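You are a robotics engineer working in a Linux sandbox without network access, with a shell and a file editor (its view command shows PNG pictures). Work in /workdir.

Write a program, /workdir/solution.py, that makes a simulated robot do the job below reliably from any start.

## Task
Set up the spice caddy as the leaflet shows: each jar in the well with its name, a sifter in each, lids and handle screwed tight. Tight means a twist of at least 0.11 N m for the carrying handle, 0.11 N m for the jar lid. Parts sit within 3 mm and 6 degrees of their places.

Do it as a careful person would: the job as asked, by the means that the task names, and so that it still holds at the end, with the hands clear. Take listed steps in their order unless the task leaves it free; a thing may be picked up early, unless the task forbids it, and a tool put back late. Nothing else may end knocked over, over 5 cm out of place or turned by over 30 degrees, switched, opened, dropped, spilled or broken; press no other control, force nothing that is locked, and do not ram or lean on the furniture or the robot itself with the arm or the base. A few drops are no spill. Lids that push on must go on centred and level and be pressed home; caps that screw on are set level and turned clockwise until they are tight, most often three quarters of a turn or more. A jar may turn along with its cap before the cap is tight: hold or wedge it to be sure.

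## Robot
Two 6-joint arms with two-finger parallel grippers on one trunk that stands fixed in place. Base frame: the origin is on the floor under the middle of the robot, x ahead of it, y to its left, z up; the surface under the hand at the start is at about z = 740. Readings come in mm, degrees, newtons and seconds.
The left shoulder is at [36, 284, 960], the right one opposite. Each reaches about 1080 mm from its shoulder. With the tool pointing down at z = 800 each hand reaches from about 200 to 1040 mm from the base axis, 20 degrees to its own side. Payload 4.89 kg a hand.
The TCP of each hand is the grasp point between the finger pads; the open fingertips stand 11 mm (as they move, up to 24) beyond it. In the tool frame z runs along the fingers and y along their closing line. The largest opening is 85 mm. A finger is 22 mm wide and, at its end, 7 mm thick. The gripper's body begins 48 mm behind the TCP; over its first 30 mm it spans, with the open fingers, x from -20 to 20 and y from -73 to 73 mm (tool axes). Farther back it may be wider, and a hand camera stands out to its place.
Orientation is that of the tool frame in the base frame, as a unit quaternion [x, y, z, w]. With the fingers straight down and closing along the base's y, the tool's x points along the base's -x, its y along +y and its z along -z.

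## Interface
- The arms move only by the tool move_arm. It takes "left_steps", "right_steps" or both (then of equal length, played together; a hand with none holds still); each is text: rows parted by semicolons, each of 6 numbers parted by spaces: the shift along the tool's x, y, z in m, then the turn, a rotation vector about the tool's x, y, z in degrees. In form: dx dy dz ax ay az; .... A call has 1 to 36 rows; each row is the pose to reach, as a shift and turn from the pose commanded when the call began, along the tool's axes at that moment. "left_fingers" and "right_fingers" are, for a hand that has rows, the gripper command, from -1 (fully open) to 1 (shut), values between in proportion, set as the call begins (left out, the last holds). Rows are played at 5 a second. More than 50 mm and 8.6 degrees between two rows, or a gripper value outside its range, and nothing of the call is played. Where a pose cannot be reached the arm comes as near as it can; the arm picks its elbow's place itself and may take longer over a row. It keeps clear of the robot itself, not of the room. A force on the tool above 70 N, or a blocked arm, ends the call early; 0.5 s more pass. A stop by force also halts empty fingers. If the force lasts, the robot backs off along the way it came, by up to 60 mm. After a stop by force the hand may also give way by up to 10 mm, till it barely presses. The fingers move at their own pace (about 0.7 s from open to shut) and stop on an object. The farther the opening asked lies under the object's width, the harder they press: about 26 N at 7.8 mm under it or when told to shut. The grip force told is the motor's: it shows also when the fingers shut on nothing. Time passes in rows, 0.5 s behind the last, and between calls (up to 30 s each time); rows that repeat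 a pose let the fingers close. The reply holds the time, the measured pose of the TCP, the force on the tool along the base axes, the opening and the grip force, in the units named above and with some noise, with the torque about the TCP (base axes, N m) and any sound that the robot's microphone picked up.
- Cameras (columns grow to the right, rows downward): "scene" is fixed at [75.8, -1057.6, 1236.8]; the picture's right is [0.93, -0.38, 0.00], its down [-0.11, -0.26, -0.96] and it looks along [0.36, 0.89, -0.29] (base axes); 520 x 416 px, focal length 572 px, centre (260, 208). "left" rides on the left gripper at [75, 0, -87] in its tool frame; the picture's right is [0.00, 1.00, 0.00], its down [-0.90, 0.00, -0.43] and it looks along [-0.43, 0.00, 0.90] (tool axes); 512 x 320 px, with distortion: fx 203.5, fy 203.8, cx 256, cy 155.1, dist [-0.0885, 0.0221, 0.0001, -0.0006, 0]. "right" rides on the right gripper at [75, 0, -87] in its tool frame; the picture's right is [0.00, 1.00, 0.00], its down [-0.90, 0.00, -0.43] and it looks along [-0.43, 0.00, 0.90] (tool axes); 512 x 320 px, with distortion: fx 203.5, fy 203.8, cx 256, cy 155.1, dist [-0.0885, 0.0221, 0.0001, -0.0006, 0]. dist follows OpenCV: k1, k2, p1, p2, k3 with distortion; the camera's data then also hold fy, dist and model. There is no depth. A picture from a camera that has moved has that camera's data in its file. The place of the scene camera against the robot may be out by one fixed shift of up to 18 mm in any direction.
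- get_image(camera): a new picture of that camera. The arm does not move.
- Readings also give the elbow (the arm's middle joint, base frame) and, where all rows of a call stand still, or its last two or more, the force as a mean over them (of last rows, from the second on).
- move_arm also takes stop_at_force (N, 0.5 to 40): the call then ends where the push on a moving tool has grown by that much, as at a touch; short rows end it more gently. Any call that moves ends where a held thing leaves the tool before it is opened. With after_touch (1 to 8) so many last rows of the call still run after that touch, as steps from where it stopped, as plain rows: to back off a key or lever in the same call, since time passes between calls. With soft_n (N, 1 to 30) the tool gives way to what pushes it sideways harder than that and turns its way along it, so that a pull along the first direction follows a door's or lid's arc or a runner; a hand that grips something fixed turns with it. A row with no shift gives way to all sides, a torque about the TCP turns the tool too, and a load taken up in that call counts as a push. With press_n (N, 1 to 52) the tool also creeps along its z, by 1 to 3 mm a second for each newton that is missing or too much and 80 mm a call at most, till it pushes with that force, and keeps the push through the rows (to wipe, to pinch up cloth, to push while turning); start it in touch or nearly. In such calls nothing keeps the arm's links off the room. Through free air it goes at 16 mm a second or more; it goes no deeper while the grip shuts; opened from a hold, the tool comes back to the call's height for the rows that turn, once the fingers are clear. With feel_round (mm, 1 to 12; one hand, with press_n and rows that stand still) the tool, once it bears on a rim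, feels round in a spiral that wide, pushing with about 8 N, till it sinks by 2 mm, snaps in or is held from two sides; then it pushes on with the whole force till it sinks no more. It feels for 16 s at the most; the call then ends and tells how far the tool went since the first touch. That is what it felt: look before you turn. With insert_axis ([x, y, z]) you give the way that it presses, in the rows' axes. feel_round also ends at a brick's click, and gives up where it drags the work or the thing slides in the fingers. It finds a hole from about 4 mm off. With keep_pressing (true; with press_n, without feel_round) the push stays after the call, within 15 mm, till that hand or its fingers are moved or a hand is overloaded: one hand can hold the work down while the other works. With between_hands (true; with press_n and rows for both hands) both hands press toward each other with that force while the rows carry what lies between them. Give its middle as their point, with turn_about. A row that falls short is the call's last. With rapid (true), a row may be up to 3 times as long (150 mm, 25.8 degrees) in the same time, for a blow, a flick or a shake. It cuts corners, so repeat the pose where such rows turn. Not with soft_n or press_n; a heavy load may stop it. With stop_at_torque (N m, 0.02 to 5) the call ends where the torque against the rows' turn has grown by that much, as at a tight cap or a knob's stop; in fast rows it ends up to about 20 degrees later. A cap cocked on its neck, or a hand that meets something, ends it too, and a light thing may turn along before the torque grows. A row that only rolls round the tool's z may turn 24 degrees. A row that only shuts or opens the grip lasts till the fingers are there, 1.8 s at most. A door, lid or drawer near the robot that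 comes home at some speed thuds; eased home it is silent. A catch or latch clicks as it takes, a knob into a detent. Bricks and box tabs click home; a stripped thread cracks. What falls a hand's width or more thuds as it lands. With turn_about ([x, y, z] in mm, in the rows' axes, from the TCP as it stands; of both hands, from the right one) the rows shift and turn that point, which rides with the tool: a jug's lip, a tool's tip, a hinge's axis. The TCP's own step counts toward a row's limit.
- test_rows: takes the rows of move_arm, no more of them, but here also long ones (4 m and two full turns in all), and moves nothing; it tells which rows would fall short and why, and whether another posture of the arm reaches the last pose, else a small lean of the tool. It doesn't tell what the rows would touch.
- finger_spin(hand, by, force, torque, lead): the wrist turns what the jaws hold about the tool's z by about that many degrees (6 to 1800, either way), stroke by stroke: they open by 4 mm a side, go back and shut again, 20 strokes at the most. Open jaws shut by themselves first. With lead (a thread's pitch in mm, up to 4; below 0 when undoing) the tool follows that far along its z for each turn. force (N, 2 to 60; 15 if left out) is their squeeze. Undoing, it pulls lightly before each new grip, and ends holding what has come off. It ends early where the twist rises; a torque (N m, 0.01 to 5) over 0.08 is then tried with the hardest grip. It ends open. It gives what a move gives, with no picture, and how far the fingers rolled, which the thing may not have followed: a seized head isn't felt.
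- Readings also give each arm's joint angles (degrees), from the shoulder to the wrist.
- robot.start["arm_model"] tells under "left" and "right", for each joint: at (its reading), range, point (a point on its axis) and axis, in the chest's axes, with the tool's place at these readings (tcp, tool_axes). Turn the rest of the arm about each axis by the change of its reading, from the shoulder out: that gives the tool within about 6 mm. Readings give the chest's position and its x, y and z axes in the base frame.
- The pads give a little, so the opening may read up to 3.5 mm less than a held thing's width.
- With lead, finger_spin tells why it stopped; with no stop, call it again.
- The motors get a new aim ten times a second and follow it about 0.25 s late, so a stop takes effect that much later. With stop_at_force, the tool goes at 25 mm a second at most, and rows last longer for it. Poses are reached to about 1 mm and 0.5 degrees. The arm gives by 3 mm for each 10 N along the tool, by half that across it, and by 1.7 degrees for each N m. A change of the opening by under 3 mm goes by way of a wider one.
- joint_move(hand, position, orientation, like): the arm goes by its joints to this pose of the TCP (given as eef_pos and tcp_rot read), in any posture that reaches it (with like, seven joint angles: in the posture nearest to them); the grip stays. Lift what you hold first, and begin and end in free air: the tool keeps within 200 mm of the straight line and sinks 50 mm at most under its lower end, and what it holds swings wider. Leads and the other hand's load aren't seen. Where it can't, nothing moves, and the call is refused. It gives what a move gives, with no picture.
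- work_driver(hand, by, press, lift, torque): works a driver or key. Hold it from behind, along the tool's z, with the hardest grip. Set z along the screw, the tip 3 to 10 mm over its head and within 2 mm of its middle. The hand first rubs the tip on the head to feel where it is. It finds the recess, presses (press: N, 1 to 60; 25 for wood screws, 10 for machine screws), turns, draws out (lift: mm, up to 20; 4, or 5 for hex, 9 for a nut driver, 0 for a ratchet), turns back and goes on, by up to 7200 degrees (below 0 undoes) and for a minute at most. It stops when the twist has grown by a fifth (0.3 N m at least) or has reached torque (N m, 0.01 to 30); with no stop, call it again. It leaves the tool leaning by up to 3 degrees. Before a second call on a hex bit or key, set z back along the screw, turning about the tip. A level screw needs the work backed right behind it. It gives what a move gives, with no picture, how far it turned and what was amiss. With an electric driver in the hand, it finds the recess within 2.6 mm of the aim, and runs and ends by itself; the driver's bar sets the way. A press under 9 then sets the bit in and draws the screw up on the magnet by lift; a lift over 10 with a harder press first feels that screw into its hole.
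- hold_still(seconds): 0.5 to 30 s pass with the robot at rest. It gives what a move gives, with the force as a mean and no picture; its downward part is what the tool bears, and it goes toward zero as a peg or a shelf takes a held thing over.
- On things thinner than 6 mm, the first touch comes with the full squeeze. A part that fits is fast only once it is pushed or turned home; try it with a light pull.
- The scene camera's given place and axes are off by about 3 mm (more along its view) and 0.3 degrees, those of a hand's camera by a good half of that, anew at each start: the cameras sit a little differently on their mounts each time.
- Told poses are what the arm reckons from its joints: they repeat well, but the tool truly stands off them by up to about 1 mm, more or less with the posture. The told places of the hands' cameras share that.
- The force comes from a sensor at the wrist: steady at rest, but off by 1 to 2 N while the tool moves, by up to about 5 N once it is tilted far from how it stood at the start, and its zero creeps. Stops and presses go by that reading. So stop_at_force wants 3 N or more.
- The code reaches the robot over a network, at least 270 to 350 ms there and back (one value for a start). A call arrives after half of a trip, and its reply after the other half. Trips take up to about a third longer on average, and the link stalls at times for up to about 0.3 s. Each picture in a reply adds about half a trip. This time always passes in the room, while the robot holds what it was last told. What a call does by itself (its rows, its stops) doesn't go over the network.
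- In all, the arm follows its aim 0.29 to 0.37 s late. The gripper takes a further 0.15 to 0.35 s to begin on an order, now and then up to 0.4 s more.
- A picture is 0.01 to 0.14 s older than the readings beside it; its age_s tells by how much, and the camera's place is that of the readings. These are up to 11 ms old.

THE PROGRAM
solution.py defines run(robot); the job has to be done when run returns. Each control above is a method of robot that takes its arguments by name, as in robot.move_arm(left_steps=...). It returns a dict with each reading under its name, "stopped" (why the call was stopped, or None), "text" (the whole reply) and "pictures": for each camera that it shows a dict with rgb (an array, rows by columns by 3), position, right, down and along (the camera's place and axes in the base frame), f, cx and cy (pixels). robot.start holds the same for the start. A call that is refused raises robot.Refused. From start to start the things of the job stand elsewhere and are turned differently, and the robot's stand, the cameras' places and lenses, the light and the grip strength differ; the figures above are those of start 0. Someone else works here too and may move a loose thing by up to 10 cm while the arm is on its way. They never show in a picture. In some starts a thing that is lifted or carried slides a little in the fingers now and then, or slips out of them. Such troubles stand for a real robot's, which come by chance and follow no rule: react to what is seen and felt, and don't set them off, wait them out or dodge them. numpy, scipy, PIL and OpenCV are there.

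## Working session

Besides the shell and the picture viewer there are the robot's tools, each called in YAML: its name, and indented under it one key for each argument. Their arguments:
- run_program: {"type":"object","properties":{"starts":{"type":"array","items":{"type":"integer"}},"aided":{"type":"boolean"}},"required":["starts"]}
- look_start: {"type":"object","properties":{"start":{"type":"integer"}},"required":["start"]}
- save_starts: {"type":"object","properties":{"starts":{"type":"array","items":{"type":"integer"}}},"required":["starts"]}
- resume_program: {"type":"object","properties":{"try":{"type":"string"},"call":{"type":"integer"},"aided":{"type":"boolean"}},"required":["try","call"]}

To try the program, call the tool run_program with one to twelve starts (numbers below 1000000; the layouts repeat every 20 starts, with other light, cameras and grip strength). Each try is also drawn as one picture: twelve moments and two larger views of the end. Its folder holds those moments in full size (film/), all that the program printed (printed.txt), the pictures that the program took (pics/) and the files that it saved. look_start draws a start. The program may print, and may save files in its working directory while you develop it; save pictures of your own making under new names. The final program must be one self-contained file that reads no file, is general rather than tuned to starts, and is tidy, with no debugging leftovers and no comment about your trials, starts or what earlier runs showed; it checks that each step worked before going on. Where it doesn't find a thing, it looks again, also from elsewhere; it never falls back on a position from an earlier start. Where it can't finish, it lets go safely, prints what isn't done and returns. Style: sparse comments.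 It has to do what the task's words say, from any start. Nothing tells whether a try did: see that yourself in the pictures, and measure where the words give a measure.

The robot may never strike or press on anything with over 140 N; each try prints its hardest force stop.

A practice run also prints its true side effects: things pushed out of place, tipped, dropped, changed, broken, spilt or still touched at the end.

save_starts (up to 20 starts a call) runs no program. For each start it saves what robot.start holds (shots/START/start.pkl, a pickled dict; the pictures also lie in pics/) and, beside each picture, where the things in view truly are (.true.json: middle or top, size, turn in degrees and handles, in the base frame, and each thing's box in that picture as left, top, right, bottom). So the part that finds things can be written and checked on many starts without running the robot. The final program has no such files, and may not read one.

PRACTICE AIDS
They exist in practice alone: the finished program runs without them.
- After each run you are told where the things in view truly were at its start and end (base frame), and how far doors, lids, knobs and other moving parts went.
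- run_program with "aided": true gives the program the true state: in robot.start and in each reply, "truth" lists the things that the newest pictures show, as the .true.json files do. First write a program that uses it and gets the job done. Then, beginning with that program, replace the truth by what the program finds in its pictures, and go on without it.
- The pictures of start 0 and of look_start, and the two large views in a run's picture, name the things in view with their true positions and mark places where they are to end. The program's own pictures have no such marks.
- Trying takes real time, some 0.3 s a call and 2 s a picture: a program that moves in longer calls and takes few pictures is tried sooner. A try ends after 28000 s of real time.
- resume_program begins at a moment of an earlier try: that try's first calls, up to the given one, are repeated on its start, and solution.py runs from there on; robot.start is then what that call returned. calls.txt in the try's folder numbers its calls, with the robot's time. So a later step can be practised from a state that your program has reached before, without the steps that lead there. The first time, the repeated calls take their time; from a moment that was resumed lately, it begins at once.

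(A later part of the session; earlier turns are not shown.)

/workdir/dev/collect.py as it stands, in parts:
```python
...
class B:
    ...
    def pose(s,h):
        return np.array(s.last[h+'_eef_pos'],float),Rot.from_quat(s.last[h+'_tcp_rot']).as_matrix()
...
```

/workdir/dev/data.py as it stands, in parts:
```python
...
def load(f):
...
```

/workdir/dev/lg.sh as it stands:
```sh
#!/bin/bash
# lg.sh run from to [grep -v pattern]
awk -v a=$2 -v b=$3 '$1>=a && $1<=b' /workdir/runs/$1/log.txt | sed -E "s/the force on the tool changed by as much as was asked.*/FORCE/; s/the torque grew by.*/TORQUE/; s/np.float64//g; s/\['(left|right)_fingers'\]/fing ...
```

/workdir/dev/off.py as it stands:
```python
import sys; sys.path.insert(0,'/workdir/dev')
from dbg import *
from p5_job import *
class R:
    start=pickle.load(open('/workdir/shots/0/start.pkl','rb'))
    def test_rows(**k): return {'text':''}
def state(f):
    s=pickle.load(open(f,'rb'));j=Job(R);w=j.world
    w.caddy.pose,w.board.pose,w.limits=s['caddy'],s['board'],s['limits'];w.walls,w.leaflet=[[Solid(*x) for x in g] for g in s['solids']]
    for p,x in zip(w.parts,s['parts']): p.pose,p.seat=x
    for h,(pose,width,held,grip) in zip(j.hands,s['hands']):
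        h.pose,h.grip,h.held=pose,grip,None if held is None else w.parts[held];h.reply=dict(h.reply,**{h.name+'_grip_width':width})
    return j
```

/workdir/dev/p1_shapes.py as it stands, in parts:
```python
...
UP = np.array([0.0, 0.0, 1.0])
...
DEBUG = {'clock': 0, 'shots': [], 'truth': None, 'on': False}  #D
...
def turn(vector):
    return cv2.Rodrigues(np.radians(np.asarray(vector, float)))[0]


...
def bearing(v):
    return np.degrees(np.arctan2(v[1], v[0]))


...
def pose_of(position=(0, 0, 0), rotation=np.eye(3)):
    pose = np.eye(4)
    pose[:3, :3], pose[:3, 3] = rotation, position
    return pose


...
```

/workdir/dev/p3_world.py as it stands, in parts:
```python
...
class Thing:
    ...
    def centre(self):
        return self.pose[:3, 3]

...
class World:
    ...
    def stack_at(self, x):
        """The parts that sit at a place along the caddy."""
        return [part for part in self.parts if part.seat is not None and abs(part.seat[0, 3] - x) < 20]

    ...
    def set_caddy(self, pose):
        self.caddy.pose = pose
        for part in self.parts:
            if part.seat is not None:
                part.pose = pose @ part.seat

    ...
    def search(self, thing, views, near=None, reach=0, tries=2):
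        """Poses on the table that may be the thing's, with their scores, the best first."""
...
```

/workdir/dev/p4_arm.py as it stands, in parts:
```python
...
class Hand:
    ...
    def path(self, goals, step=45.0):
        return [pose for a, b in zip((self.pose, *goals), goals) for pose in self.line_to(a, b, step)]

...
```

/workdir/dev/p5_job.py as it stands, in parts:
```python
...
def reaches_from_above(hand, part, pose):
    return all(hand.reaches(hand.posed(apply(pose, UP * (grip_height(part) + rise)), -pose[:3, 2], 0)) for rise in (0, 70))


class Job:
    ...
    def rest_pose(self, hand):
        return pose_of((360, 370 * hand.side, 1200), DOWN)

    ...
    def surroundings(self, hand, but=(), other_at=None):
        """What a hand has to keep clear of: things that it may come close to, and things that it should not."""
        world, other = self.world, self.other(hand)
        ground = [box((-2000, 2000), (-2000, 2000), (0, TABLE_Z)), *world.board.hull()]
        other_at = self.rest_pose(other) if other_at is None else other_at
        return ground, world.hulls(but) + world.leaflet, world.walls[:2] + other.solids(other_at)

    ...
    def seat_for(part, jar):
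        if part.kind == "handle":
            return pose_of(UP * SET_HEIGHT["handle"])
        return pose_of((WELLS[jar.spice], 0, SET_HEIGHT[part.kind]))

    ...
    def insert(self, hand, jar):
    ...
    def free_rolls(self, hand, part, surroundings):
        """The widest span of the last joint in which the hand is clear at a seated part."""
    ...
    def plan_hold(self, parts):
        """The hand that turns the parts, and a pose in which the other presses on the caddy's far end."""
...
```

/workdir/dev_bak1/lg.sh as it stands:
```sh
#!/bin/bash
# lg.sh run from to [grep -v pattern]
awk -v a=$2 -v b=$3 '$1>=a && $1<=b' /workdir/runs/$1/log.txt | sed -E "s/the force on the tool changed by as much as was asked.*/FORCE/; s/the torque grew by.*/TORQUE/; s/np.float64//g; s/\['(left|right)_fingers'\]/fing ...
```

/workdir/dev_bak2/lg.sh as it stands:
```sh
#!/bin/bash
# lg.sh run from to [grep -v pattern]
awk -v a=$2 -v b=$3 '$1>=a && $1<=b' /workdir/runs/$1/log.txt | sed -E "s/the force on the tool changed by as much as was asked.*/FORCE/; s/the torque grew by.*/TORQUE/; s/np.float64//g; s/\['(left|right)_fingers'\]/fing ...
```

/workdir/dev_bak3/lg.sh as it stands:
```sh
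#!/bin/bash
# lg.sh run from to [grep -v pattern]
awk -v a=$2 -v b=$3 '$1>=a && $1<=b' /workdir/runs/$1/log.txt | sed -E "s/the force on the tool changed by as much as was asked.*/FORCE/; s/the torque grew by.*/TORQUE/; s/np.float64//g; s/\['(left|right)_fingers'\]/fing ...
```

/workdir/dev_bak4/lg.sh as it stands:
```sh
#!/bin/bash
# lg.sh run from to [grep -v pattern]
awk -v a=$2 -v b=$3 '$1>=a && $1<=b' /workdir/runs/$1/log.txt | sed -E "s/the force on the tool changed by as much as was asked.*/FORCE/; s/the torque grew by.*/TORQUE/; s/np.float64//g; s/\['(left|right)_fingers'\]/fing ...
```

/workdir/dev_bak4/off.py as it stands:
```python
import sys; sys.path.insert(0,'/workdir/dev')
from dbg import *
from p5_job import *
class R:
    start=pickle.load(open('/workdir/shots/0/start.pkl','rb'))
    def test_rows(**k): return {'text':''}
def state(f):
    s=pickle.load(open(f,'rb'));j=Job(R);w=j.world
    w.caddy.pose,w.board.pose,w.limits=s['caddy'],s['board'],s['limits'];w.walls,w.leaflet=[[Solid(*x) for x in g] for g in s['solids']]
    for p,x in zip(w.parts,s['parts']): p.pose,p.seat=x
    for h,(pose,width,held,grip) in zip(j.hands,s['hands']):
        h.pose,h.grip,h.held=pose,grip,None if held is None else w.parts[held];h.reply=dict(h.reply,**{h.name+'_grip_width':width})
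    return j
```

```bash
cd /workdir; cat > /tmp/t2.py <<'EOF'
import sys,time; sys.path.insert(0,"/workdir/dev")
from off import *
DEBUG['on']=False
import pickle
j=state('runs/022_start58/state304.pkl')
for n in range(20):
    j=state('runs/022_start58/state434.pkl')
    if n!=18: j.world=pickle.load(open(f'/tmp/w{n}.pkl','rb'))
    w=j.world
    out=[]
    for jar in w.jars:
        s=''
        for part in (jar,w.sifters[0],w.lids[0]):
            seat=w.caddy.pose@j.seat_for(part,jar)
            s+=''.join(h.name[0].upper() for h in j.hands if reaches_from_above(h,part,seat))+','
        out.append(s)
    print(n,w.caddy.centre.round(),round(bearing(w.caddy.pose[:3,0])),out, 'jars',[''.join(h.name[0] for h in j.hands if reaches_from_above(h,p,pose_of(p.centre))) for p in w.parts if p.pose is not None])
EOF
python3 /tmp/t2.py; grep -h "moved\|someone" runs/02[0-2]_*/printed.txt | head
```

```text
0 [575.00  77.00 788.00] -90 ['LR,LR,LR,', 'LR,LR,LR,', 'LR,LR,LR,', 'LR,LR,LR,'] jars ['l', 'lr', 'lr', 'lr', 'lr', 'l', 'lr', 'l', 'l', 'r', 'lr', 'lr', 'r']
1 [626.00  75.00 787.00] -90 ['LR,LR,LR,', 'LR,LR,LR,', 'LR,LR,LR,', 'LR,LR,LR,'] jars ['lr', 'lr', 'lr', 'l', 'r', 'l', 'l', 'l', 'l', 'r', 'r', 'lr', 'lr']
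2 [515.00  29.00 785.00] 19 ['LR,LR,LR,', 'LR,LR,LR,', 'LR,LR,LR,', 'LR,LR,LR,'] jars ['lr', 'l', 'r', 'l', 'lr', 'lr', 'l', 'l', 'lr', 'r', 'r', 'lr', 'r']
3 [544.00 -35.00 786.00] 175 ['LR,LR,LR,', 'LR,LR,LR,', 'LR,LR,LR,', 'LR,LR,LR,'] jars ['lr', 'lr', 'r', 'l', 'lr', 'l', 'lr', 'l', 'lr', 'lr', 'lr', 'r', 'lr']
4 [596.00 -18.00 786.00] -123 ['LR,LR,LR,', 'LR,LR,LR,', 'LR,LR,LR,', 'LR,LR,LR,'] jars ['l', 'lr', 'r', 'r', 'r', 'lr', 'lr', 'l', 'l', 'r', 'r', 'lr', 'r']
5 [574.00  77.00 787.00] -90 ['LR,LR,LR,', 'LR,LR,LR,', 'LR,LR,LR,', 'LR,LR,LR,'] jars ['lr', 'l', 'lr', 'lr', 'r', 'lr', 'lr', 'lr', 'l', 'lr', 'r', 'lr', 'lr']
6 [522.00  72.00 784.00] -18 ['LR,LR,LR,', 'LR,LR,LR,', 'LR,LR,LR,', 'LR,LR,LR,'] jars ['l', 'lr', 'r', 'lr', 'lr', 'l', 'l', 'lr', 'l', 'r', 'lr', 'r', 'r']
7 [539.00  51.00 785.00] -146 ['LR,LR,LR,', 'LR,LR,LR,', 'LR,LR,LR,', 'LR,LR,LR,'] jars ['l', 'l', 'l', 'r', 'lr', 'l', 'lr', 'l', 'lr', 'r', 'r', 'lr', 'lr']
8 [674.00 -26.00 789.00] -90 ['LR,LR,LR,', 'LR,LR,LR,', 'LR,LR,LR,', 'LR,LR,LR,'] jars ['l', 'lr', 'r', 'r', 'lr', 'l', 'lr', 'lr', 'r', 'r', 'r', 'lr', 'r']
9 [600.00 -29.00 788.00] 93 ['LR,LR,LR,', 'LR,LR,LR,', 'LR,LR,LR,', 'LR,LR,LR,'] jars ['lr', 'l', 'r', 'lr', 'lr', 'l', 'lr', 'lr', 'lr', 'lr', 'lr', 'r', 'lr']
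10 [625.00 -26.00 789.00] -90 ['LR,LR,LR,', 'LR,LR,LR,', 'LR,LR,LR,', 'LR,LR,LR,'] jars ['l', 'r', 'lr', 'lr', 'lr', 'l', 'lr', 'lr', 'lr', 'r', 'lr', 'lr', 'r']
11 [627.00  75.00 788.00] -91 ['LR,LR,LR,', 'LR,LR,LR,', 'LR,LR,LR,', 'LR,LR,LR,'] jars ['lr', 'l', 'lr', 'lr', 'r', 'l', 'l', 'lr', 'lr', 'lr', 'lr', 'lr', 'r']
12 [521.00 103.00 785.00] -138 ['LR,LR,LR,', 'LR,LR,LR,', 'LR,LR,LR,', 'LR,LR,LR,'] jars ['l', 'l', '', 'lr', 'lr', 'l', 'l', 'l', 'l', 'r', 'lr', 'lr', 'lr']
13 [485.00  94.00 785.00] 48 ['LR,LR,LR,', 'LR,LR,LR,', 'LR,LR,LR,', 'LR,LR,LR,'] jars ['l', 'l', 'lr', 'r', 'lr', 'l', 'lr', 'l', 'l', 'r', 'lr', 'lr', 'lr']
14 [490.00  66.00 785.00] -156 ['LR,LR,LR,', 'LR,LR,LR,', 'LR,LR,LR,', 'LR,LR,LR,'] jars ['lr', 'l', 'lr', 'lr', 'r', 'lr', 'lr', 'l', 'l', 'lr', 'lr', 'r', 'r']
15 [601.00  47.00 787.00] -117 ['LR,LR,LR,', 'LR,LR,LR,', 'LR,LR,LR,', 'LR,LR,LR,'] jars ['l', 'l', 'r', '', 'r', 'l', 'l', 'lr', 'l', 'lr', 'lr', 'r', 'r']
16 [475.00  30.00 784.00] 176 ['LR,LR,LR,', 'LR,LR,LR,', 'LR,LR,LR,', 'LR,LR,LR,'] jars ['lr', 'lr', 'r', 'lr', 'r', 'l', 'lr', 'lr', 'lr', 'r', 'lr', 'lr', 'lr']
17 [553.00 147.00 788.00] -96 ['LR,LR,LR,', 'LR,LR,LR,', 'LR,LR,LR,', 'LR,LR,LR,'] jars ['l', 'l', 'lr', 'l', 'lr', 'l', 'l', 'l', 'l', 'r', 'lr', 'lr', 'lr']
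18 [676.00 126.00 787.00] -90 ['LR,LR,LR,', 'LR,LR,LR,', 'LR,LR,LR,', 'L,L,L,'] jars ['lr', 'lr', 'lr', 'lr', 'lr', 'l', 'l', 'l', 'lr', 'r', 'lr', 'lr']
19 [544.00 -32.00 786.00] 144 ['LR,LR,LR,', 'LR,LR,LR,', 'LR,LR,LR,', 'LR,LR,LR,'] jars ['l', 'lr', 'r', 'lr', 'r', 'l', 'lr', 'lr', 'lr', 'lr', 'r', 'lr', 'lr']
```

```bash
cd /workdir; python3 - <<'EOF'
import glob,re
import numpy as np
for f in sorted(glob.glob('runs/0*/log.txt')):
    P=[]
    for l in open(f):
        m=re.search(r'TRUE (hover|screwed) caddy \[([^\]]*)\]',l)
        if m: P.append([float(x) for x in m.group(2).split(',')])
    if P:
        P=np.array(P); d=np.linalg.norm(P-P[0],axis=1).max()
        if d>12: print(f,round(d))
EOF
```

```text
runs/020_start17/log.txt 20
runs/022_start57/log.txt 22
```

```bash
cd /workdir; cat > /tmp/t3.py <<'EOF'
import sys,time; sys.path.insert(0,"/workdir/dev")
from off import *
DEBUG['on']=False
import pickle
def trial(x,y,yaw):
    j=state('runs/022_start58/state434.pkl'); w=j.world
    for h in j.hands: h.held=None; h.pose=j.rest_pose(h)
    for p in w.parts: p.pose=None; p.seat=None
    w.handle.seat=j.seat_for(w.handle,None)
    w.set_caddy(pose_of((x,y,787),turn(UP*yaw)))
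    res=[]
    def tryit(parts):
        try:
            t,pose=j.plan_hold(parts)
            res.append(t.name[0]+str([len(j.free_rolls(t,p,j.surroundings(t,w.stack_at(p.seat[0,3]),pose)))*5 for p in parts]))
        except Problem as e: res.append('NOHOLD')
    tryit([w.handle])
    for jar,s,l in zip(w.jars,w.sifters,w.lids):
        for p in (jar,s,l): p.seat=j.seat_for(p,jar)
    w.set_caddy(w.caddy.pose)
    tryit(w.lids[1::-1]); tryit(w.lids[2:])
    print(x,y,yaw,res,flush=True)
for x,y,yaw in [(676,126,-90),(676,-126,-90),(720,126,-90),(760,60,-90),(676,200,-90),(600,220,-90),(500,230,-90),(700,0,0),(700,100,45),(650,150,-45),(420,0,0),(420,100,90)]:
    trial(x,y,yaw)
EOF
python3 /tmp/t3.py
```

```text
676 126 -90 ['r[335]', 'r[85, 335]', 'l[85, 335]']
676 -126 -90 ['l[335]', 'r[85, 335]', 'l[85, 335]']
720 126 -90 ['r[335]', 'r[80, 335]', 'l[85, 335]']
760 60 -90 ['r[335]', 'r[85, 335]', 'l[85, 335]']
676 200 -90 ['r[335]', 'r[85, 335]', 'l[85, 335]']
600 220 -90 ['r[335]', 'r[85, 335]', 'l[85, 335]']
500 230 -90 ['r[335]', 'r[85, 335]', 'l[85, 335]']
700 0 0 ['l[335]', 'l[85, 335]', 'r[85, 335]']
700 100 45 ['l[335]', 'l[85, 335]', 'r[85, 335]']
650 150 -45 ['r[335]', 'r[85, 335]', 'l[85, 335]']
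420 0 0 ['l[335]', 'l[85, 335]', 'l[85, 335]']
420 100 90 ['l[335]', 'l[85, 335]', 'r[85, 335]']
```

```bash
cd /workdir; for s in 55 46 47 52; do echo == $s; grep -n "SETBACK" runs/022_start$s/log.txt; done; for s in 55 46; do t=$(grep "not gripped squarely" runs/022_start$s/log.txt | head -1 | awk '{print $1}'); echo == $s $t; dev/lg.sh 022_start$s $((t-22)) $((t+40)) zzz 190; done
```

```text
== 55
208:  363 SETBACK the sifter was not gripped squarely
297:  487 SETBACK the sifter slipped out of the fingers
== 46
220:  368 SETBACK the sifter was not gripped squarely
== 47
408:  767 SETBACK the sifter does not sit well in the fingers
== 52
376:  606 SETBACK the sifter does not sit well in the fingers
== 55 363
 342 right fing [653.4 156.6 856.4] F [-0.1 0.7 -0.5] Tz -0.010 w 56.3 0.0 
 344 pic 46 right
 344 track_caddy [0.8 -0.2 0.2] [-0.1 1.7 -0.1] 0.58 1274
 344 seated paprika jar [0.1 -0.2 0.5] [0.0 -0.0 -0.0] 0.64
 344 TRUE seated paprika jar [658.0, 157.0, 813.0] err [1.2 -0.7 0.6] tilt 3.9/4 yaw -28.4/-118
 344 STEP put a sifter in the garlic jar
 350 plan_pick sifter left -61 61.0 tilt 0
 355 left fing [769.7 332.7 838.6] F [-0.5 -0.4 0.2] Tz 0.000 w 61.2 0.1 
 355 pic 47 left
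 355 track sifter [0.4 0.6 0.0] 0.35
 355 TRUE pick sifter [770.0, 334.0, 759.0] err [1.2 0.3 -0.0] tilt 0.0/0 yaw 0.0/-117
 355 side sifter 0.54
 359 left force [770.9 333.3 782.9] F [-0.3 -0.1 0.5] Tz 0.010 w 61.2 0.2 
 361 left fing [770.9 333.3 782.4] F [-0.4 -0.4 0.4] Tz 0.020 w 0.0 20.7 
 363 left fing [770.9 333.4 782.4] F [-0.3 -0.3 0.4] Tz 0.010 w 61.6 0.1 
 363 SETBACK the sifter was not gripped squarely
 363 STEP put a sifter in the garlic jar
 367 left fing [709.2 333.8 1029.3] F [-0.4 -0.6 -0.1] Tz 0.010 w 85.0 0.2 
 367 pic 48 left
 370 left fing [791.6 395.2 1029.3] F [-0.3 -0.3 0.1] Tz 0.010 w 85.0 0.0 
 370 pic 49 left
 373 left fing [790.2 263.1 1029.2] F [0.0 -0.5 -0.3] Tz 0.010 w 85.0 0.0 
 373 pic 50 left
 373 locate sifter 0.58 0.60 [-0.0 0.0 1.0 782.8 262.5 759.0] [-0.1 0.1 1.0 783.5 262.1 759.1]
 373 TRUE inspect sifter [782.0, 263.0, 759.0] err [0.8 -0.5 -0.0] tilt 0.0/0 yaw 0.0/-144
 373 STEP put a sifter in the garlic jar
 373 plan_pick sifter left -62 61.0 tilt 0
 384 left fing [568.4 284.4 827.6] F [-0.2 -0.7 -0.1] Tz 0.010 w 61.2 0.0 
 384 pic 51 left
 384 track sifter [0.2 1.1 0.0] 0.39
 384 TRUE pick sifter [569.0, 284.0, 747.0] err [1.0 0.5 -0.0] tilt 0.0/0 yaw -0.0/-152
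 384 side sifter 0.59
 388 left force [570.0 283.5 770.8] F [-0.2 -0.8 0.8] Tz 0.020 w 61.2 0.1 
 390 left fing [570.0 283.5 771.0] F [0.2 -0.6 0.6] Tz 0.000 w 34.8 26.1 
 392 plan_place sifter clear 13.4
 397 pic 52 left
 397 track_caddy [0.2 2.5 0.5] [0.0 -0.1 -0.0] 0.57 673
 397 TRUE hover caddy [601.0, 47.0, 773.0] err [1.3 0.8 0.9] tilt 3.9/4 yaw -118.4/-118
 397 grip sifter [0.3 -0.0 0.0] [0.0 0.0 0.0] ['0.94']
 397 TRUE held sifter [566.0, -2.0, 909.0] err [1.4 1.6 0.4] tilt 3.7/4 yaw 41.6/-108
 397 plan_place sifter clear 13.1
 402 left force [570.1 2.7 882.4] F [-0.2 -0.2 1.2] Tz 0.010 w 34.8 25.3 ["6 : FORCE
 402 pic 53 left
 402 track_caddy [0.3 0.5 0.2] [0.6 -0.2 0.1] 0.57 558
 402 rocked -1.0 0.4
 402 insert sifter [-0.6 0.0 0.0] short -1.0
== 46 368
 355 plan_pick sifter right -61 61.0 tilt 0
 360 right fing [675.6 -101.7 838.8] F [-0.2 -0.3 0.1] Tz 0.000 w 61.2 0.0 
 360 pic 39 right
 360 track sifter [0.2 -0.2 0.0] 0.45
 360 TRUE pick sifter [675.0, -102.0, 759.0] err [1.2 0.1 -0.0] tilt 0.0/0 yaw -0.0/163
 360 side sifter 0.64
 364 right force [675.7 -101.2 782.5] F [-0.5 -0.1 0.7] Tz 0.000 w 61.2 0.1 
 366 right fing [675.7 -101.2 782.7] F [-0.1 0.1 1.1] Tz 0.000 w 0.0 16.7 
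 368 right fing [675.7 -101.2 782.7] F [-0.1 -0.1 0.8] Tz 0.000 w 61.6 0.1 
 368 SETBACK the sifter was not gripped squarely
 368 STEP put a sifter in the chives jar
 372 right fing [616.3 -101.5 1029.2] F [-0.4 -0.1 0.1] Tz 0.000 w 85.0 0.2 
 372 pic 40 right
 375 right fing [696.4 -32.2 1030.1] F [-0.5 -0.2 1.0] Tz 0.000 w 85.0 0.1 
 375 pic 41 right
 378 right fing [696.6 -171.2 1029.4] F [-0.7 0.4 0.5] Tz -0.020 w 85.0 0.0 
 378 pic 42 right
 378 locate sifter 0.53 0.55 [-0.0 -0.0 1.0 745.2 -60.1 759.0] [-0.1 0.0 1.0 745.6 -60.1 759.3]
 378 TRUE inspect sifter [744.0, -60.0, 759.0] err [1.2 -0.1 0.0] tilt 0.0/0 yaw 0.0/163
 378 STEP put a sifter in the chives jar
 388 plan_pick sifter left -62 61.0 tilt 0
 392 left fing [807.0 201.4 838.4] F [0.1 -0.6 -0.7] Tz 0.000 w 60.8 0.0 
 392 pic 43 left
 392 track sifter [0.6 -0.5 -0.0] 0.47
 392 TRUE pick sifter [808.0, 203.0, 759.0] err [2.0 0.2 0.0] tilt 0.0/0 yaw -0.0/-113
 392 side sifter 0.71
 396 left force [809.5 203.3 782.8] F [0.5 -0.9 -0.6] Tz 0.020 w 60.8 0.1 
 398 left fing [809.6 203.3 783.0] F [0.1 -0.9 -0.1] Tz 0.010 w 35.2 21.6 
 400 plan_place sifter clear 13.4
 406 pic 44 left
 406 track_caddy [1.3 0.7 -0.1] [0.6 0.6 0.2] 0.63 624
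 406 TRUE hover caddy [523.0, 74.0, 771.0] err [2.3 0.9 0.7] tilt 2.7/3 yaw -18.0/-18
 406 grip sifter [0.0 0.0 0.0] [0.0 -0.0 -0.0] ['1.26']
 406 TRUE held sifter [465.0, 92.0, 907.0] err [2.4 0.1 0.8] tilt 3.0/3 yaw -38.2/-151
 406 plan_place sifter clear 13.4
```

```bash
cd /workdir/dev; grep -n "setters\|HANDING_OVER" p5_job.py; cat build.py; python3 build.py final; cd ..; wc solution.py; python3 -m pyflakes solution.py 2>&1 | head; grep -n "DEBUG\|note(\|compare(\|dump(\|VERBOSE\|LOG\b\|truth\|pickle\|open(" solution.py; ls runs | tail -3
```

```text
15:HANDING_OVER, LAST_RESORT = 90.0, 200.0
43:        self.in_work, self.setters = None, self.hands
282:        options = sorted(((cost + HANDING_OVER * (part.tilt < 60 and hand not in self.setters), goal, opening, hand)
556:            self.setters = [hand for hand in self.hands if reaches_from_above(hand, loose[0], seat)] or self.hands
560:            if hand in self.setters and angle_between(hand.grip[:3, 2], -UP) < 5:
567:        return any(reaches_from_above(hand, part, pose) for hand in self.setters)
import sys,re
final='final' in sys.argv
out=''
for f in ('p1_shapes','p2_views','p3_world','p4_arm','p5_job'):
    for l in open(f'/workdir/dev/{f}.py'):
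        if l.startswith('from p') or (final and l.rstrip().endswith('#D')): continue
        out+=l
out=re.sub(r'\n{4,}','\n\n\n',out); out=re.sub(r'\n\n\n(    )',r'\n\n\1',out)
open('/workdir/solution.py','w').write(out); compile(out,'s','exec'); print(out.count('\n'),'lines')
1942 lines
 1942 11788 99756 solution.py
python3.13: No module named pyflakes
022_start57
022_start58
022_start59
```

```bash
cd /workdir; cat dev/p1_shapes.py
```

```text
"""Sets up the spice caddy in the leaflet's order: handle, jars, sifters, lids.

Lengths are in mm and angles in degrees. Poses are 4 x 4 matrices in the base frame.
"""
import collections
import copy
import functools
import itertools

import cv2
import numpy as np
from scipy.ndimage import gaussian_filter
from scipy.spatial.transform import Rotation

TABLE_Z = 740.0
BOARD_Z = 752.0
HANDS = ("left", "right")
UP = np.array([0.0, 0.0, 1.0])
DOWN = np.diag([-1.0, 1.0, -1.0])
FLIP = np.diag([-1.0, 1.0, -1.0, 1.0])
WELLS = {"pepper": 126.0, "garlic": 52.0, "chives": -52.0, "paprika": -126.0}
LABELS = {"pepper": "blue", "garlic": "yellow", "chives": "green", "paprika": "red"}
CONTENTS = {"pepper": "dark", "garlic": "pale", "chives": "green", "paprika": "red"}
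DEBUG = {'clock': 0, 'shots': [], 'truth': None, 'on': False}  #D
np.set_printoptions(suppress=True, precision=1, linewidth=200, floatmode='fixed')  #D
def note(*a):  #D
    if DEBUG['on']: print('%5.0f' % DEBUG['clock'], *a, file=open('log.txt', 'a'))  #D


# ---------------------------------------------------------------- geometry

def unit(v):
    return v / (np.linalg.norm(v, axis=-1, keepdims=True) + 1e-12)


def turn(vector):
    return cv2.Rodrigues(np.radians(np.asarray(vector, float)))[0]


def turn_vector(matrix):
    return Rotation.from_matrix(matrix[:3, :3]).as_rotvec(degrees=True)


def heading(angle):
    return turn(UP * angle)[:, 0]


def bearing(v):
    return np.degrees(np.arctan2(v[1], v[0]))


def angle_between(a, b):
    return np.degrees(np.arccos(np.clip(unit(a) @ unit(b), -1, 1)))


def wrap(angle, period=360.0):
    return (angle + period / 2) % period - period / 2


def pose_of(position=(0, 0, 0), rotation=np.eye(3)):
    pose = np.eye(4)
    pose[:3, :3], pose[:3, 3] = rotation, position
    return pose


def inverse(pose):
    return pose_of(-pose[:3, 3] @ pose[:3, :3], pose[:3, :3].T)


def shifted(pose, by):
    return pose_of(pose[:3, 3] + by, pose[:3, :3])


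def mismatch(a, b):
    """How far two poses are apart, a degree counting as a millimetre."""
    return np.linalg.norm(a[:3, 3] - b[:3, 3]) + np.linalg.norm(turn_vector(a[:3, :3].T @ b[:3, :3]))


def apply(pose, points):
    return np.asarray(points) @ pose[:3, :3].T + pose[:3, 3]


def grid(*axes):
    return np.stack(np.meshgrid(*axes, indexing="ij"), -1).reshape(-1, len(axes)).astype(float)


def orientations(step, spin_step):
    """Rotations that point z everywhere, each spun about it through a quarter turn."""
    return [turn(UP * angle) @ turn((0, tilt, 0)) @ turn(UP * spin) for tilt in np.linspace(0, 180, 180 // step + 1)
            for angle in np.linspace(0, 360, int(360 / step * np.sin(np.radians(tilt))) + 1, endpoint=False)
            for spin in range(0, 90, spin_step)]


def first(entry):
    return entry[0]


def second(entry):
    return entry[1]


class Solid:
    """A box, or a cylinder about its z axis."""

    def __init__(self, pose, half, is_round=False, colour=None):
        self.pose, self.half = pose, np.asarray(half, float)
        self.is_round, self.colour = is_round, colour

    def placed(self, pose):
        return Solid(pose @ self.pose, self.half, self.is_round, self.colour)

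    def local(self, points):
        return (points - self.pose[:3, 3]) @ self.pose[:3, :3]

    def surface(self, step):
        counts = np.ceil(2 * self.half / step).astype(int) + 1
        points = grid(*(np.linspace(-1, 1, count) for count in counts))
        points = points[np.abs(points).max(1) > 0.999]
        if self.is_round:
            points[:, :2] = unit(points[:, :2]) * np.abs(points[:, :2]).max(1, keepdims=True)
        return apply(self.pose, points * self.half)

    def distance(self, points):
        p = np.abs(self.local(points))
        if self.is_round:
            over = np.stack([np.hypot(p[:, 0], p[:, 1]), p[:, 2]], 1) - self.half[1:]
        else:
            over = p - self.half
        return np.linalg.norm(np.maximum(over, 0), axis=1) + np.minimum(over.max(1), 0)

    def entry(self, eye, points, grow=0.0):
        """The share of the way from eye to each point at which the solid is met, else inf."""
        start, half = self.local(eye), self.half + grow
        way = self.local(points) - start + 1e-9
        a, b = (-half - start) / way, (half - start) / way
        near, far = np.minimum(a, b).max(1), np.maximum(a, b).min(1)
        if self.is_round:
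            square = (way[:, :2] ** 2).sum(1)
            middle = -(way[:, :2] @ start[:2]) / square
            spread = middle ** 2 - (start[:2] @ start[:2] - half[0] ** 2) / square
            spread = np.sqrt(np.maximum(spread, 0))
            near, far = np.maximum(near, middle - spread), np.minimum(far, middle + spread)
        return np.where((near < far) & (far > 0), near, np.inf)


def box(x, y, z, colour=None):
    low, high = np.sort([x, y, z]).T
    return Solid(pose_of((low + high) / 2), (high - low) / 2, False, colour)


def cylinder(radius, z0, z1, colour=None):
    return Solid(pose_of(UP * (z0 + z1) / 2), (radius, radius, abs(z1 - z0) / 2), True, colour)


def link(a, b, width, thickness):
    """A bar between two (y, z) points."""
    a, b = np.r_[0.0, a], np.r_[0.0, b]
    axis = unit(b - a)
    rotation = np.stack([[1, 0, 0], np.cross(axis, [1, 0, 0]), axis], 1)
    half = (width / 2, thickness / 2, (np.linalg.norm(b - a) + thickness) / 2)
    return Solid(pose_of((a + b) / 2, rotation), half)


def hidden(solids, eye, points, grow):
    covered = np.zeros(len(points), bool)
    for solid in solids:
        covered |= solid.entry(eye, points, grow) < 1
    return covered


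# ---------------------------------------------------------------- shapes
# An edge is a row of: point, tangent, direction toward its lighter side (zero if unknown).

def line(a, b, lighter=(0, 0, 0), step=3.0):
    a, b = np.asarray(a, float), np.asarray(b, float)
    count = max(int(np.linalg.norm(b - a) / step), 2)
    points = np.linspace(a, b, count + 1)[1:-1]
    return np.hstack([points, np.tile(np.r_[unit(b - a), lighter], (len(points), 1))])


def loop(corners, step=3.0):
    return np.vstack([line(a, b, step=step) for a, b in zip(corners, np.roll(corners, 1, 0))])


def rectangle(x, y, z, half_x, half_y, step=3.0):
    signs = ((1, 1), (1, -1), (-1, -1), (-1, 1))
    return loop([(x + i * half_x, y + j * half_y, z) for i, j in signs], step)


def circle(radius, z, lighter=0, centre=(0, 0), count=40):
    angles = np.linspace(0, 2 * np.pi, count, endpoint=False)
    out = np.stack([np.cos(angles), np.sin(angles), 0 * angles], 1)
    return np.hstack([out * radius + (*centre, z), np.cross(UP, out), out * lighter])


def turned(edges, angle):
    return (edges.reshape(-1, 3) @ turn(UP * angle).T).reshape(edges.shape)


class Shape:
    """solids are what is seen, hull is what is touched. tone: the outside is lighter (1) or darker (-1)."""

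    def __init__(self, solids, edges, hull=None, tone=0):
        self.solids, self.hull = solids, hull or solids
        self.edges, self.tone = np.vstack(edges), tone
        self.colours = tuple(sorted({solid.colour for solid in solids if solid.colour}))

    def skin(self):
        return np.vstack([solid.surface(8) for solid in self.hull])

    def outline(self, eye):
        """The edges that show from a place in the shape's own frame."""
        edges = [self.edges]
        reach = np.hypot(eye[0], eye[1])
        for solid in self.solids:
            radius, _, half = solid.half
            if solid.is_round and reach > 1.3 * radius:
                for side in (-1, 1):
                    out = heading(bearing(eye) + side * np.degrees(np.arccos(radius / reach)))
                    middle = solid.pose[:3, 3] + out * radius
                    edges.append(line(middle - UP * half, middle + UP * half, out * self.tone))
        edges = np.vstack(edges)
        return edges[~hidden(self.solids, eye, edges[:, :3], -0.15)]


class HandleShape(Shape):
    KNOB = np.array([(8, 45), (16, 51), (16, 71.3), (12.7, 75)])

    def __init__(self):
        solids = [cylinder(16, 51, 71, "bamboo"), cylinder(6, -61, 45), cylinder(10, -75, -61)]
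        edges = [circle(10, -75, count=24), circle(10, -61, count=24)]
        super().__init__(solids, edges, [cylinder(16, 45, 75)] + solids[1:])

    def outline(self, eye):
        """Adds the outline of the knob, which is turned from a profile of radii and heights."""
        sight = unit(UP * 60 - eye)
        side = unit(np.cross(sight, UP + 1e-6))
        out = circle(1, 0, count=48)[:, :2] @ [side, np.cross(sight, side)]
        for _ in range(3):
            ring = self.KNOB[(np.column_stack([np.hypot(*out.T[:2]), out[:, 2]]) @ self.KNOB.T).argmax(1)]
            points = ring[:, :1] * unit(out * (1, 1, 0)) + ring[:, 1:] * UP
            sight = unit(points - eye)
            out = unit(out - sight * (out * sight).sum(1, keepdims=True))
        rest = super().outline(eye)
        rest = rest[~hidden([cylinder(14.5, 48, 74)], eye, rest[:, :3], 0)]
        return np.vstack([rest, np.hstack([points, np.cross(sight, out), 0 * out])])


def caddy_shape():
    """Its origin is the middle of the top face."""
    edges = [rectangle(0, 0, -1.5, 161.65, 39.65, 4)]
    solids = [box((-161.6, 161.6), (-39.6, 39.6), (-35, -1.5), "bamboo")]
    for spice, x in WELLS.items():
        edges.append(rectangle(x, 0, 0, 22.5, 22.5, 4))
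        if LABELS[spice] != "yellow":
            edges.append(rectangle(x, -31.35, 0.4, 25.85, 5.15, 2.5))
        solids.append(box((x - 26, x + 26), (-37, -26), (-1, 0.3), LABELS[spice]))
        solids.append(box((x - 26, x + 26), (-39.7, -39), (-28.5, -6.5), LABELS[spice]))
    return Shape(solids, edges, [box((-162, 162), (-40, 40), (-35, 0)), cylinder(3, 0, 12)])


def jar_shape(spice):
    solids = [box((-20, 20), (-20, 20), (-47, 26), CONTENTS[spice]), cylinder(14, 26, 33, CONTENTS[spice])]
    edges = [circle(18.2, 50, -1), circle(15, 50, 1), circle(18.2, 34, -1, count=24), circle(15, 34.3, 1, count=24)]
    side = np.vstack([loop([(22, -19, -15.2), (22, 19, -15.2), (22, 19, 19.5), (22, -19, 19.5)]),
                      line((20, -18, -47), (20, 18, -47)), line((20, -18, 26), (20, 18, 26)),
                      line((19.9, 19.9, -47), (19.9, 19.9, -15), step=6)])
    for angle in (0, 90, 180, 270):
        label = box((21, 22), (-19, 19), (-15.5, 18.5), LABELS[spice])
        solids.append(label.placed(pose_of(rotation=turn(UP * angle))))
        edges.append(turned(side, angle))
    return Shape(solids, edges, [box((-22, 22), (-22, 22), (-50, 32)), cylinder(18.2, 32, 50)])


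def sifter_shape():
    edges = [circle(17.5, 7, -1), circle(17.5, -1, -1), circle(14.25, -7, -1, count=20)]
    return Shape([cylinder(17.5, -1, 7, "white"), cylinder(14.25, -7, -1, "white")], edges, tone=-1)


def lid_shape():
    return Shape([cylinder(22, -12, 12, "dark")], [circle(22, 12), circle(22, -12)])


def board_shape():
    return Shape([box((-140, 140), (-360, 360), (-12, 0))], [rectangle(0, 0, -0.5, 140, 360, 6)])


def tip_depth(width):
    """How far the fingertips stand beyond the TCP at an opening."""
    return np.sqrt(57.15 ** 2 - (width / 2 - 5) ** 2) - 32.3


def pad_shape():
    """The outline of the open pads as the hand's camera sees it."""
    tip, edges = tip_depth(85), []
    for s in (-1, 1):
        edges += [line((10, 42.5 * s, tip - 2.7), (10, 49.5 * s, tip - 2.7), UP, 0.8)[1:-1],
                  line((8, 42.5 * s, tip), (-8, 42.5 * s, tip), (0, -s, 0), 2),
                  line((-11, 42.5 * s, tip - 5), (-11, 42.5 * s, tip - 37.5), (0, -s, 0), 2)]
    return Shape([], edges)


@functools.lru_cache(None)
def gripper_solids(width):
    half, tip = width / 2, tip_depth(width)
    swing = 41.1 - np.degrees(np.arcsin((half - 5) / 57.15))
    elbow = np.array([30.6, -83.1]) + (turn(UP * swing) @ [31.5, -4.1, 0])[:2]
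    knuckle, heel = (half + 7.7, tip - 44.3), (half + 25.6, tip - 50.8)
    solids = [box((-20, 20), (-40, 40), (-100, -68)), box((-38, 38), (-36, 36), (-100, -80)),
              cylinder(40, -190, -100), box((-55, -28), (-20, 20), (-120, -83))]
    for s in (-1, 1):
        solids += [box((-11, 11), (half * s, (half + 7) * s), (tip - 37.5, tip)),
                   box((-8, 8), ((half + 7) * s, (half + 14) * s), (tip - 44, tip - 6))]
        for a, b, size in (((12.7, -76.6), knuckle, 39), (knuckle, heel, 27), (heel, elbow, 27), (elbow, (30.6, -83.1), 27)):
            solids.append(link((a[0] * s, a[1]), (b[0] * s, b[1]), size, 12))
    return solids
```

```bash
cd /workdir; cat dev/p2_views.py
```

```text
from p1_shapes import *  #D


# ---------------------------------------------------------------- pictures

NOMINAL_MOUNT = pose_of((75, 0, -87), np.stack([[0, 1, 0], [-0.9029, 0, -0.4299], [-0.4299, 0, 0.9029]], 1))

PALM_ROW = 276
NARROW = (3, 3, 2, 2, 1.5, 1.2, 1, 1)
# Name, weight, middle and spread of (warmth, greenness, lightness), in logs, against the table's wood.
COLOURS = (
    ("wood", 1.63, (0.04, 0.01, -0.50), (0.059, 0.043, 0.40)),
    ("wood", 2.46, (-0.01, -0.06, -0.03), (0.050, 0.014, 0.14)),
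    ("wood", 1.91, (0.02, 0.02, 0.10), (0.042, 0.015, 0.15)),
    ("bamboo", 0.45, (0.43, 0.24, -0.45), (0.150, 0.080, 0.32)),
    ("bamboo", 0.29, (0.32, 0.23, 0.21), (0.047, 0.033, 0.17)),
    ("bamboo", 0.26, (0.20, 0.20, 0.46), (0.074, 0.048, 0.11)),
    ("pale", 0.32, (0.15, 0.16, -0.45), (0.129, 0.065, 0.21)),
    ("pale", 0.68, (-0.06, 0.14, 0.41), (0.116, 0.067, 0.20)),
    ("dark", 0.32, (-0.13, -0.04, -1.08), (0.171, 0.055, 0.38)),
    ("dark", 0.68, (-0.34, -0.03, -0.27), (0.059, 0.016, 0.31)),
    ("white", 0.41, (-0.34, 0.01, 0.19), (0.043, 0.018, 0.36)),
    ("white", 0.59, (-0.38, 0.00, 0.76), (0.041, 0.016, 0.10)),
    ("red", 0.61, (0.43, -0.48, -0.57), (0.262, 0.192, 0.43)),
    ("red", 0.39, (0.56, -0.66, 0.06), (0.059, 0.126, 0.10)),
    ("green", 0.71, (-0.10, 0.64, -0.53), (0.130, 0.270, 0.42)),
    ("green", 0.29, (-0.22, 0.95, 0.08), (0.061, 0.094, 0.10)),
    ("blue", 1.00, (-0.95, -0.19, -0.38), (0.200, 0.035, 0.49)),
    ("yellow", 0.49, (1.21, 0.99, -0.75), (0.162, 0.136, 0.21)),
    ("yellow", 0.51, (0.73, 0.72, 0.13), (0.195, 0.125, 0.43)),
)


def colour_features(image):
    red, green, blue = cv2.split(np.log(cv2.GaussianBlur(np.asarray(image, np.float32), (0, 0), 0.7) + 6))
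    return np.stack([red - blue, 2 * green - red - blue, (red + green + blue) / 3])


class View:
    """A picture of a hand's camera. The camera's axes are right, down and along."""

    def __init__(self, picture, width, mount=NOMINAL_MOUNT, wood=None):
        self.image = np.asarray(picture["rgb"], np.float32)
        axes = np.stack([picture[name] for name in ("right", "down", "along")], 1)
        self.tool = pose_of(picture["position"], turn(turn_vector(axes))) @ inverse(NOMINAL_MOUNT)
        self.pose = self.tool @ mount
        self.focal = np.array([picture["f"], picture.get("fy", picture["f"])])
        self.centre = np.array([picture["cx"], picture["cy"]]) - 0.5
        self.distortion = picture.get("dist", np.zeros(5))
        self.wood, self.masks = wood, None
        self.blockers = [solid.placed(self.tool) for solid in gripper_solids(round(width))]

    @property
    def eye(self):
        return self.pose[:3, 3]

    def colours(self):
        """For each colour, how likely each pixel is of it."""
        features, odds = colour_features(self.image), {}
        for name, weight, middle, spread in COLOURS:
            far = sum(((f - float(w + m)) / s) ** 2 for f, w, m, s in zip(features, self.wood, middle, spread))
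            odds[name] = odds.get(name, 1e-6) + float(weight / np.prod(spread)) * (1 + far / 12) ** -8
        total = sum(odds.values())
        return {name: (255 * part / total).astype(np.uint8) for name, part in odds.items()}

    def rays(self):
        """The lines of sight of the picture at half its size."""
        rows, columns = self.image.shape[:2]
        pixels = (grid(np.arange(0.5, rows, 2), np.arange(0.5, columns, 2))[:, ::-1] - self.centre) / self.focal
        flat = cv2.undistortPoints(pixels[:, None].copy(), np.eye(3), np.asarray(self.distortion))[:, 0]
        return (unit(np.column_stack([flat, np.ones(len(flat))])) @ self.pose[:3, :3].T).astype(np.float32)

    def cover(self, solids, grow=2.0):
        """The pixels whose lines of sight meet any of the solids above the table."""
        met = np.zeros(len(self.rays), bool)
        for solid in solids:
            way = solid.pose[:3, 3] - self.eye
            clear = way @ way - np.sum((solid.half + grow) ** 2)
            near = ~met & (self.rays @ way.astype(np.float32) > (np.sqrt(clear) if clear > 0 else -np.inf))
            if near.any():
                rays = self.rays[near]
                ends = self.eye + rays * (self.eye[2] - TABLE_Z + 5) / np.maximum(-rays[:, 2:], 0.05)
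                met[near] = solid.entry(self.eye, ends, grow) < 1
        return met.reshape(len(self.image) // 2, -1).repeat(2, 0).repeat(2, 1)

    def free(self):
        free = ~self.cover(self.blockers)
        free[PALM_ROW:] = False
        return free

    def project(self, points):
        p = (points - self.eye) @ self.pose[:3, :3]
        depth = np.maximum(p[..., 2], 1e-3)
        x, y = np.clip(p[..., 0] / depth, -3, 3), np.clip(p[..., 1] / depth, -3, 3)
        k1, k2, p1, p2 = self.distortion[:4]
        r = x * x + y * y
        gain = 1 + k1 * r + k2 * r * r
        bent = [x * gain + 2 * p1 * x * y + p2 * (r + 2 * x * x), y * gain + p1 * (r + 2 * y * y) + 2 * p2 * x * y]
        return np.stack(bent, -1) * self.focal + self.centre

    def shows(self, points, solids=(), grow=2.0):
        pixels = self.project(points)
        inside = ((pixels > 3) & (pixels < (self.image.shape[1] - 4, PALM_ROW))).all(1)
        inside[inside] = ~hidden([*self.blockers, *solids], self.eye, points[inside], grow)
        return inside


def sample(image, pixels, border=cv2.BORDER_REPLICATE):
    return cv2.remap(image, pixels.astype(np.float32), None, cv2.INTER_LINEAR, borderMode=border)


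def visible_edges(shape, pose, view, others):
    edges = shape.outline(apply(inverse(pose), view.eye))
    return edges[view.shows(apply(pose, edges[:, :3]), others)]


def edge_profiles(view, pose, edges, offsets):
    """The contrast at offsets (pixels) across each edge, and the edges' normals in the picture."""
    points = apply(pose, edges[:, :3])
    pixels = view.project(points)
    tangent = unit(view.project(points + 0.1 * edges[:, 3:6] @ pose[:3, :3].T) - pixels)
    normal = tangent[:, ::-1] * (1, -1)
    lighter = np.sign(((view.project(points + 0.1 * edges[:, 6:] @ pose[:3, :3].T) - pixels) * normal).sum(1))
    places = pixels[:, None] + offsets[:, None] * normal[:, None]
    before, after = (sum(sample(view.image, places + (side * normal + along * tangent)[:, None])
                         for along in (-1, 0, 1)) / 3 for side in (-0.7, 0.7))
    change, level = after - before, (after + before) / 2 + 12
    brightness = (change * unit(level)).sum(2)
    tint = np.linalg.norm(change - brightness[..., None] * unit(level), axis=2)
    contrast = np.hypot(brightness, 2.5 * tint) / np.linalg.norm(level.mean(1), axis=1)[:, None]
    contrast[change[..., 2] * lighter[:, None] < 0] = 0
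    return contrast, normal


def match_edges(view, pose, edges, spread):
    """For each edge: its distance (pixels) to the likeliest one in the picture, a weight and the normal."""
    offsets = np.arange(-np.ceil(2 * spread + 1), np.ceil(2 * spread + 1) + 0.1, 0.5)
    contrast, normal = edge_profiles(view, pose, edges, offsets)
    left, middle, right = contrast[:, :-2], contrast[:, 1:-1], contrast[:, 2:]
    merit = middle * ((middle >= left) & (middle > right)) * np.exp(-0.5 * (offsets[1:-1] / spread) ** 2)
    best = np.arange(len(edges)), merit.argmax(1)
    a, b, c = left[best], middle[best], right[best]
    gap = offsets[best[1] + 1] + 0.25 * np.clip((c - a) / np.maximum(2 * b - a - c, 1e-6), -1, 1)
    return gap, (merit[best] > 0) * b ** 2 / (b ** 2 + 0.15 ** 2), normal


def fit(shape, pose, views, freedom, others=(), axes=np.eye(3), spreads=NARROW):
    """Moves a pose until the shape's edges lie on those of the pictures.

    freedom holds the expected errors of the pose along and about the given axes.
    Returns the pose, the share of edges that agree and the number of edges in sight.
    """
    stiffness = np.diag(1 / np.square(freedom))
    moved, agree = np.zeros(6), np.zeros(0)
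    for number, spread in enumerate(spreads):
        if number % 4 == 0:
            seen = [(view, visible_edges(shape, pose, view, others)) for view in views]
            seen = [(view, edges) for view, edges in seen if len(edges) > 3]
        if not seen:
            return pose, 0.0, 0
        rows = []
        for view, edges in seen:
            gap, weight, normal = match_edges(view, pose, edges, spread)
            points = apply(pose, edges[:, :3])
            slope = ((view.project(points[:, None] + 0.1 * np.eye(3)) - view.project(points)[:, None])
                     * normal[:, None]).sum(2) / 0.1
            across = np.linalg.norm(np.cross(unit(points - view.eye), edges[:, 3:6] @ pose[:3, :3].T), axis=1)
            lever = np.radians(np.cross(points - pose[:3, 3], slope))
            rows.append(np.column_stack([slope @ axes, lever @ axes, gap, weight * across, across]))
        rows = np.vstack(rows)
        slope, gap, weight, step = rows[:, :6], rows[:, 6], rows[:, 7], np.zeros(6)
        for _ in range(4):
            trust = weight / (1 + ((gap - slope @ step) / (0.7 * spread)) ** 2) ** 2
            step = np.linalg.solve(slope.T * trust @ slope + stiffness, slope.T * trust @ gap - stiffness @ moved)
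        moved += step
        pose = pose_of(pose[:3, 3] + axes @ step[:3], turn(axes @ step[3:]) @ pose[:3, :3])
        agree = weight * np.exp(-0.5 * ((gap - slope @ step) / 0.8) ** 2)
    return pose, agree.sum() / rows[:, 8].sum(), len(agree)


def fit_holes(pose, view, reach=5.0):
    """Shifts a sifter in its own plane onto the holes in the picture. Returns the pose and how dark they are."""
    light = np.log(cv2.GaussianBlur(view.image.mean(2), (0, 0), 1.0) + 6)
    dark = cv2.morphologyEx(light, cv2.MORPH_BLACKHAT, np.ones((9, 9))) * view.free()
    steps = np.arange(-reach, reach + 0.1, 0.25)
    shifts, found = grid(steps, steps, [0]), []
    for angle in range(0, 60, 3):
        holes = np.array([7 * UP] + [7 * UP + 9.6 * heading(angle + 60 * i) for i in range(6)])
        values = sample(dark, view.project(apply(pose, shifts[:, None] + holes)), cv2.BORDER_CONSTANT)
        merit = np.sqrt(values).sum(1)
        found.append((merit.max(), shifts[merit.argmax()], holes))
    _, shift, holes = max(found, key=first)
    pose = pose @ pose_of(shift)
    at, between = (sample(dark, view.project(apply(pose, points))[None])[0] for points in (holes, (holes[0] + holes[1:]) / 2))
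    return pose, np.median(at) - np.median(between)


def hollowness(pose, view):
    """How much darker a lid's upper end is just inside its rim than on it, along a quarter of the way round."""
    light = np.log(view.image.mean(2) + 10)
    rim, inside = (sample(light, view.project(apply(pose, [circle(radius, 12, count=96)[:, :3] for radius in radii]))).mean(0)
                   for radii in ((19.7, 20.2, 20.7), (15.5, 16.5, 17.5)))
    return np.sort((rim - inside).reshape(12, -1).mean(1))[-3]


def fit_collar(pose, view):
    """Swings a held handle about its knob onto the steel collar in the picture. Returns the pose and the contrast."""
    coolness = np.clip(view.wood[0] - colour_features(view.image)[0], -0.15, 0.4).astype(np.float32)
    front, knob = bearing(apply(inverse(pose), view.eye)), apply(pose, UP * 60)

    def arcs(radius, z, start, end):
        return [UP * z + radius * heading(front + side * angle) for angle in range(start, end, 15) for side in (-1, 1)]

    collar = arcs(8.5, -59, 7, 115)
    around = arcs(12.5, -67, 22, 100) + arcs(12.5, -55, 97, 145) + arcs(3, -55, 7, 90)
    poses = [pose_of(knob, turn(view.tool[:3, 1] * angle)) @ shifted(pose, -knob) for angle in np.arange(-20, 20, 0.1)]
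    on, off = (sample(coolness, view.project(np.array([apply(each, points) for each in poses]))).mean(1)
               for points in (collar, around))
    return poses[(on - off).argmax()], (on - off).max()


def calibrate(pictures):
    """A camera's pose on its hand, from the open finger pads, and the colour it gives the table."""
    view = View(dict(pictures[0], rgb=np.mean([p["rgb"] for p in pictures], 0)), 85)
    view.pose, view.blockers = NOMINAL_MOUNT, []
    pads = fit(pad_shape(), np.eye(4), [view], (3, 3, 3, 0.2, 0.02, 0.2))[0]
    above_fingers = np.vstack([p["rgb"][:len(p["rgb"]) * 11 // 20] for p in pictures])
    return inverse(pads) @ NOMINAL_MOUNT, np.median(colour_features(above_fingers), (1, 2))
```

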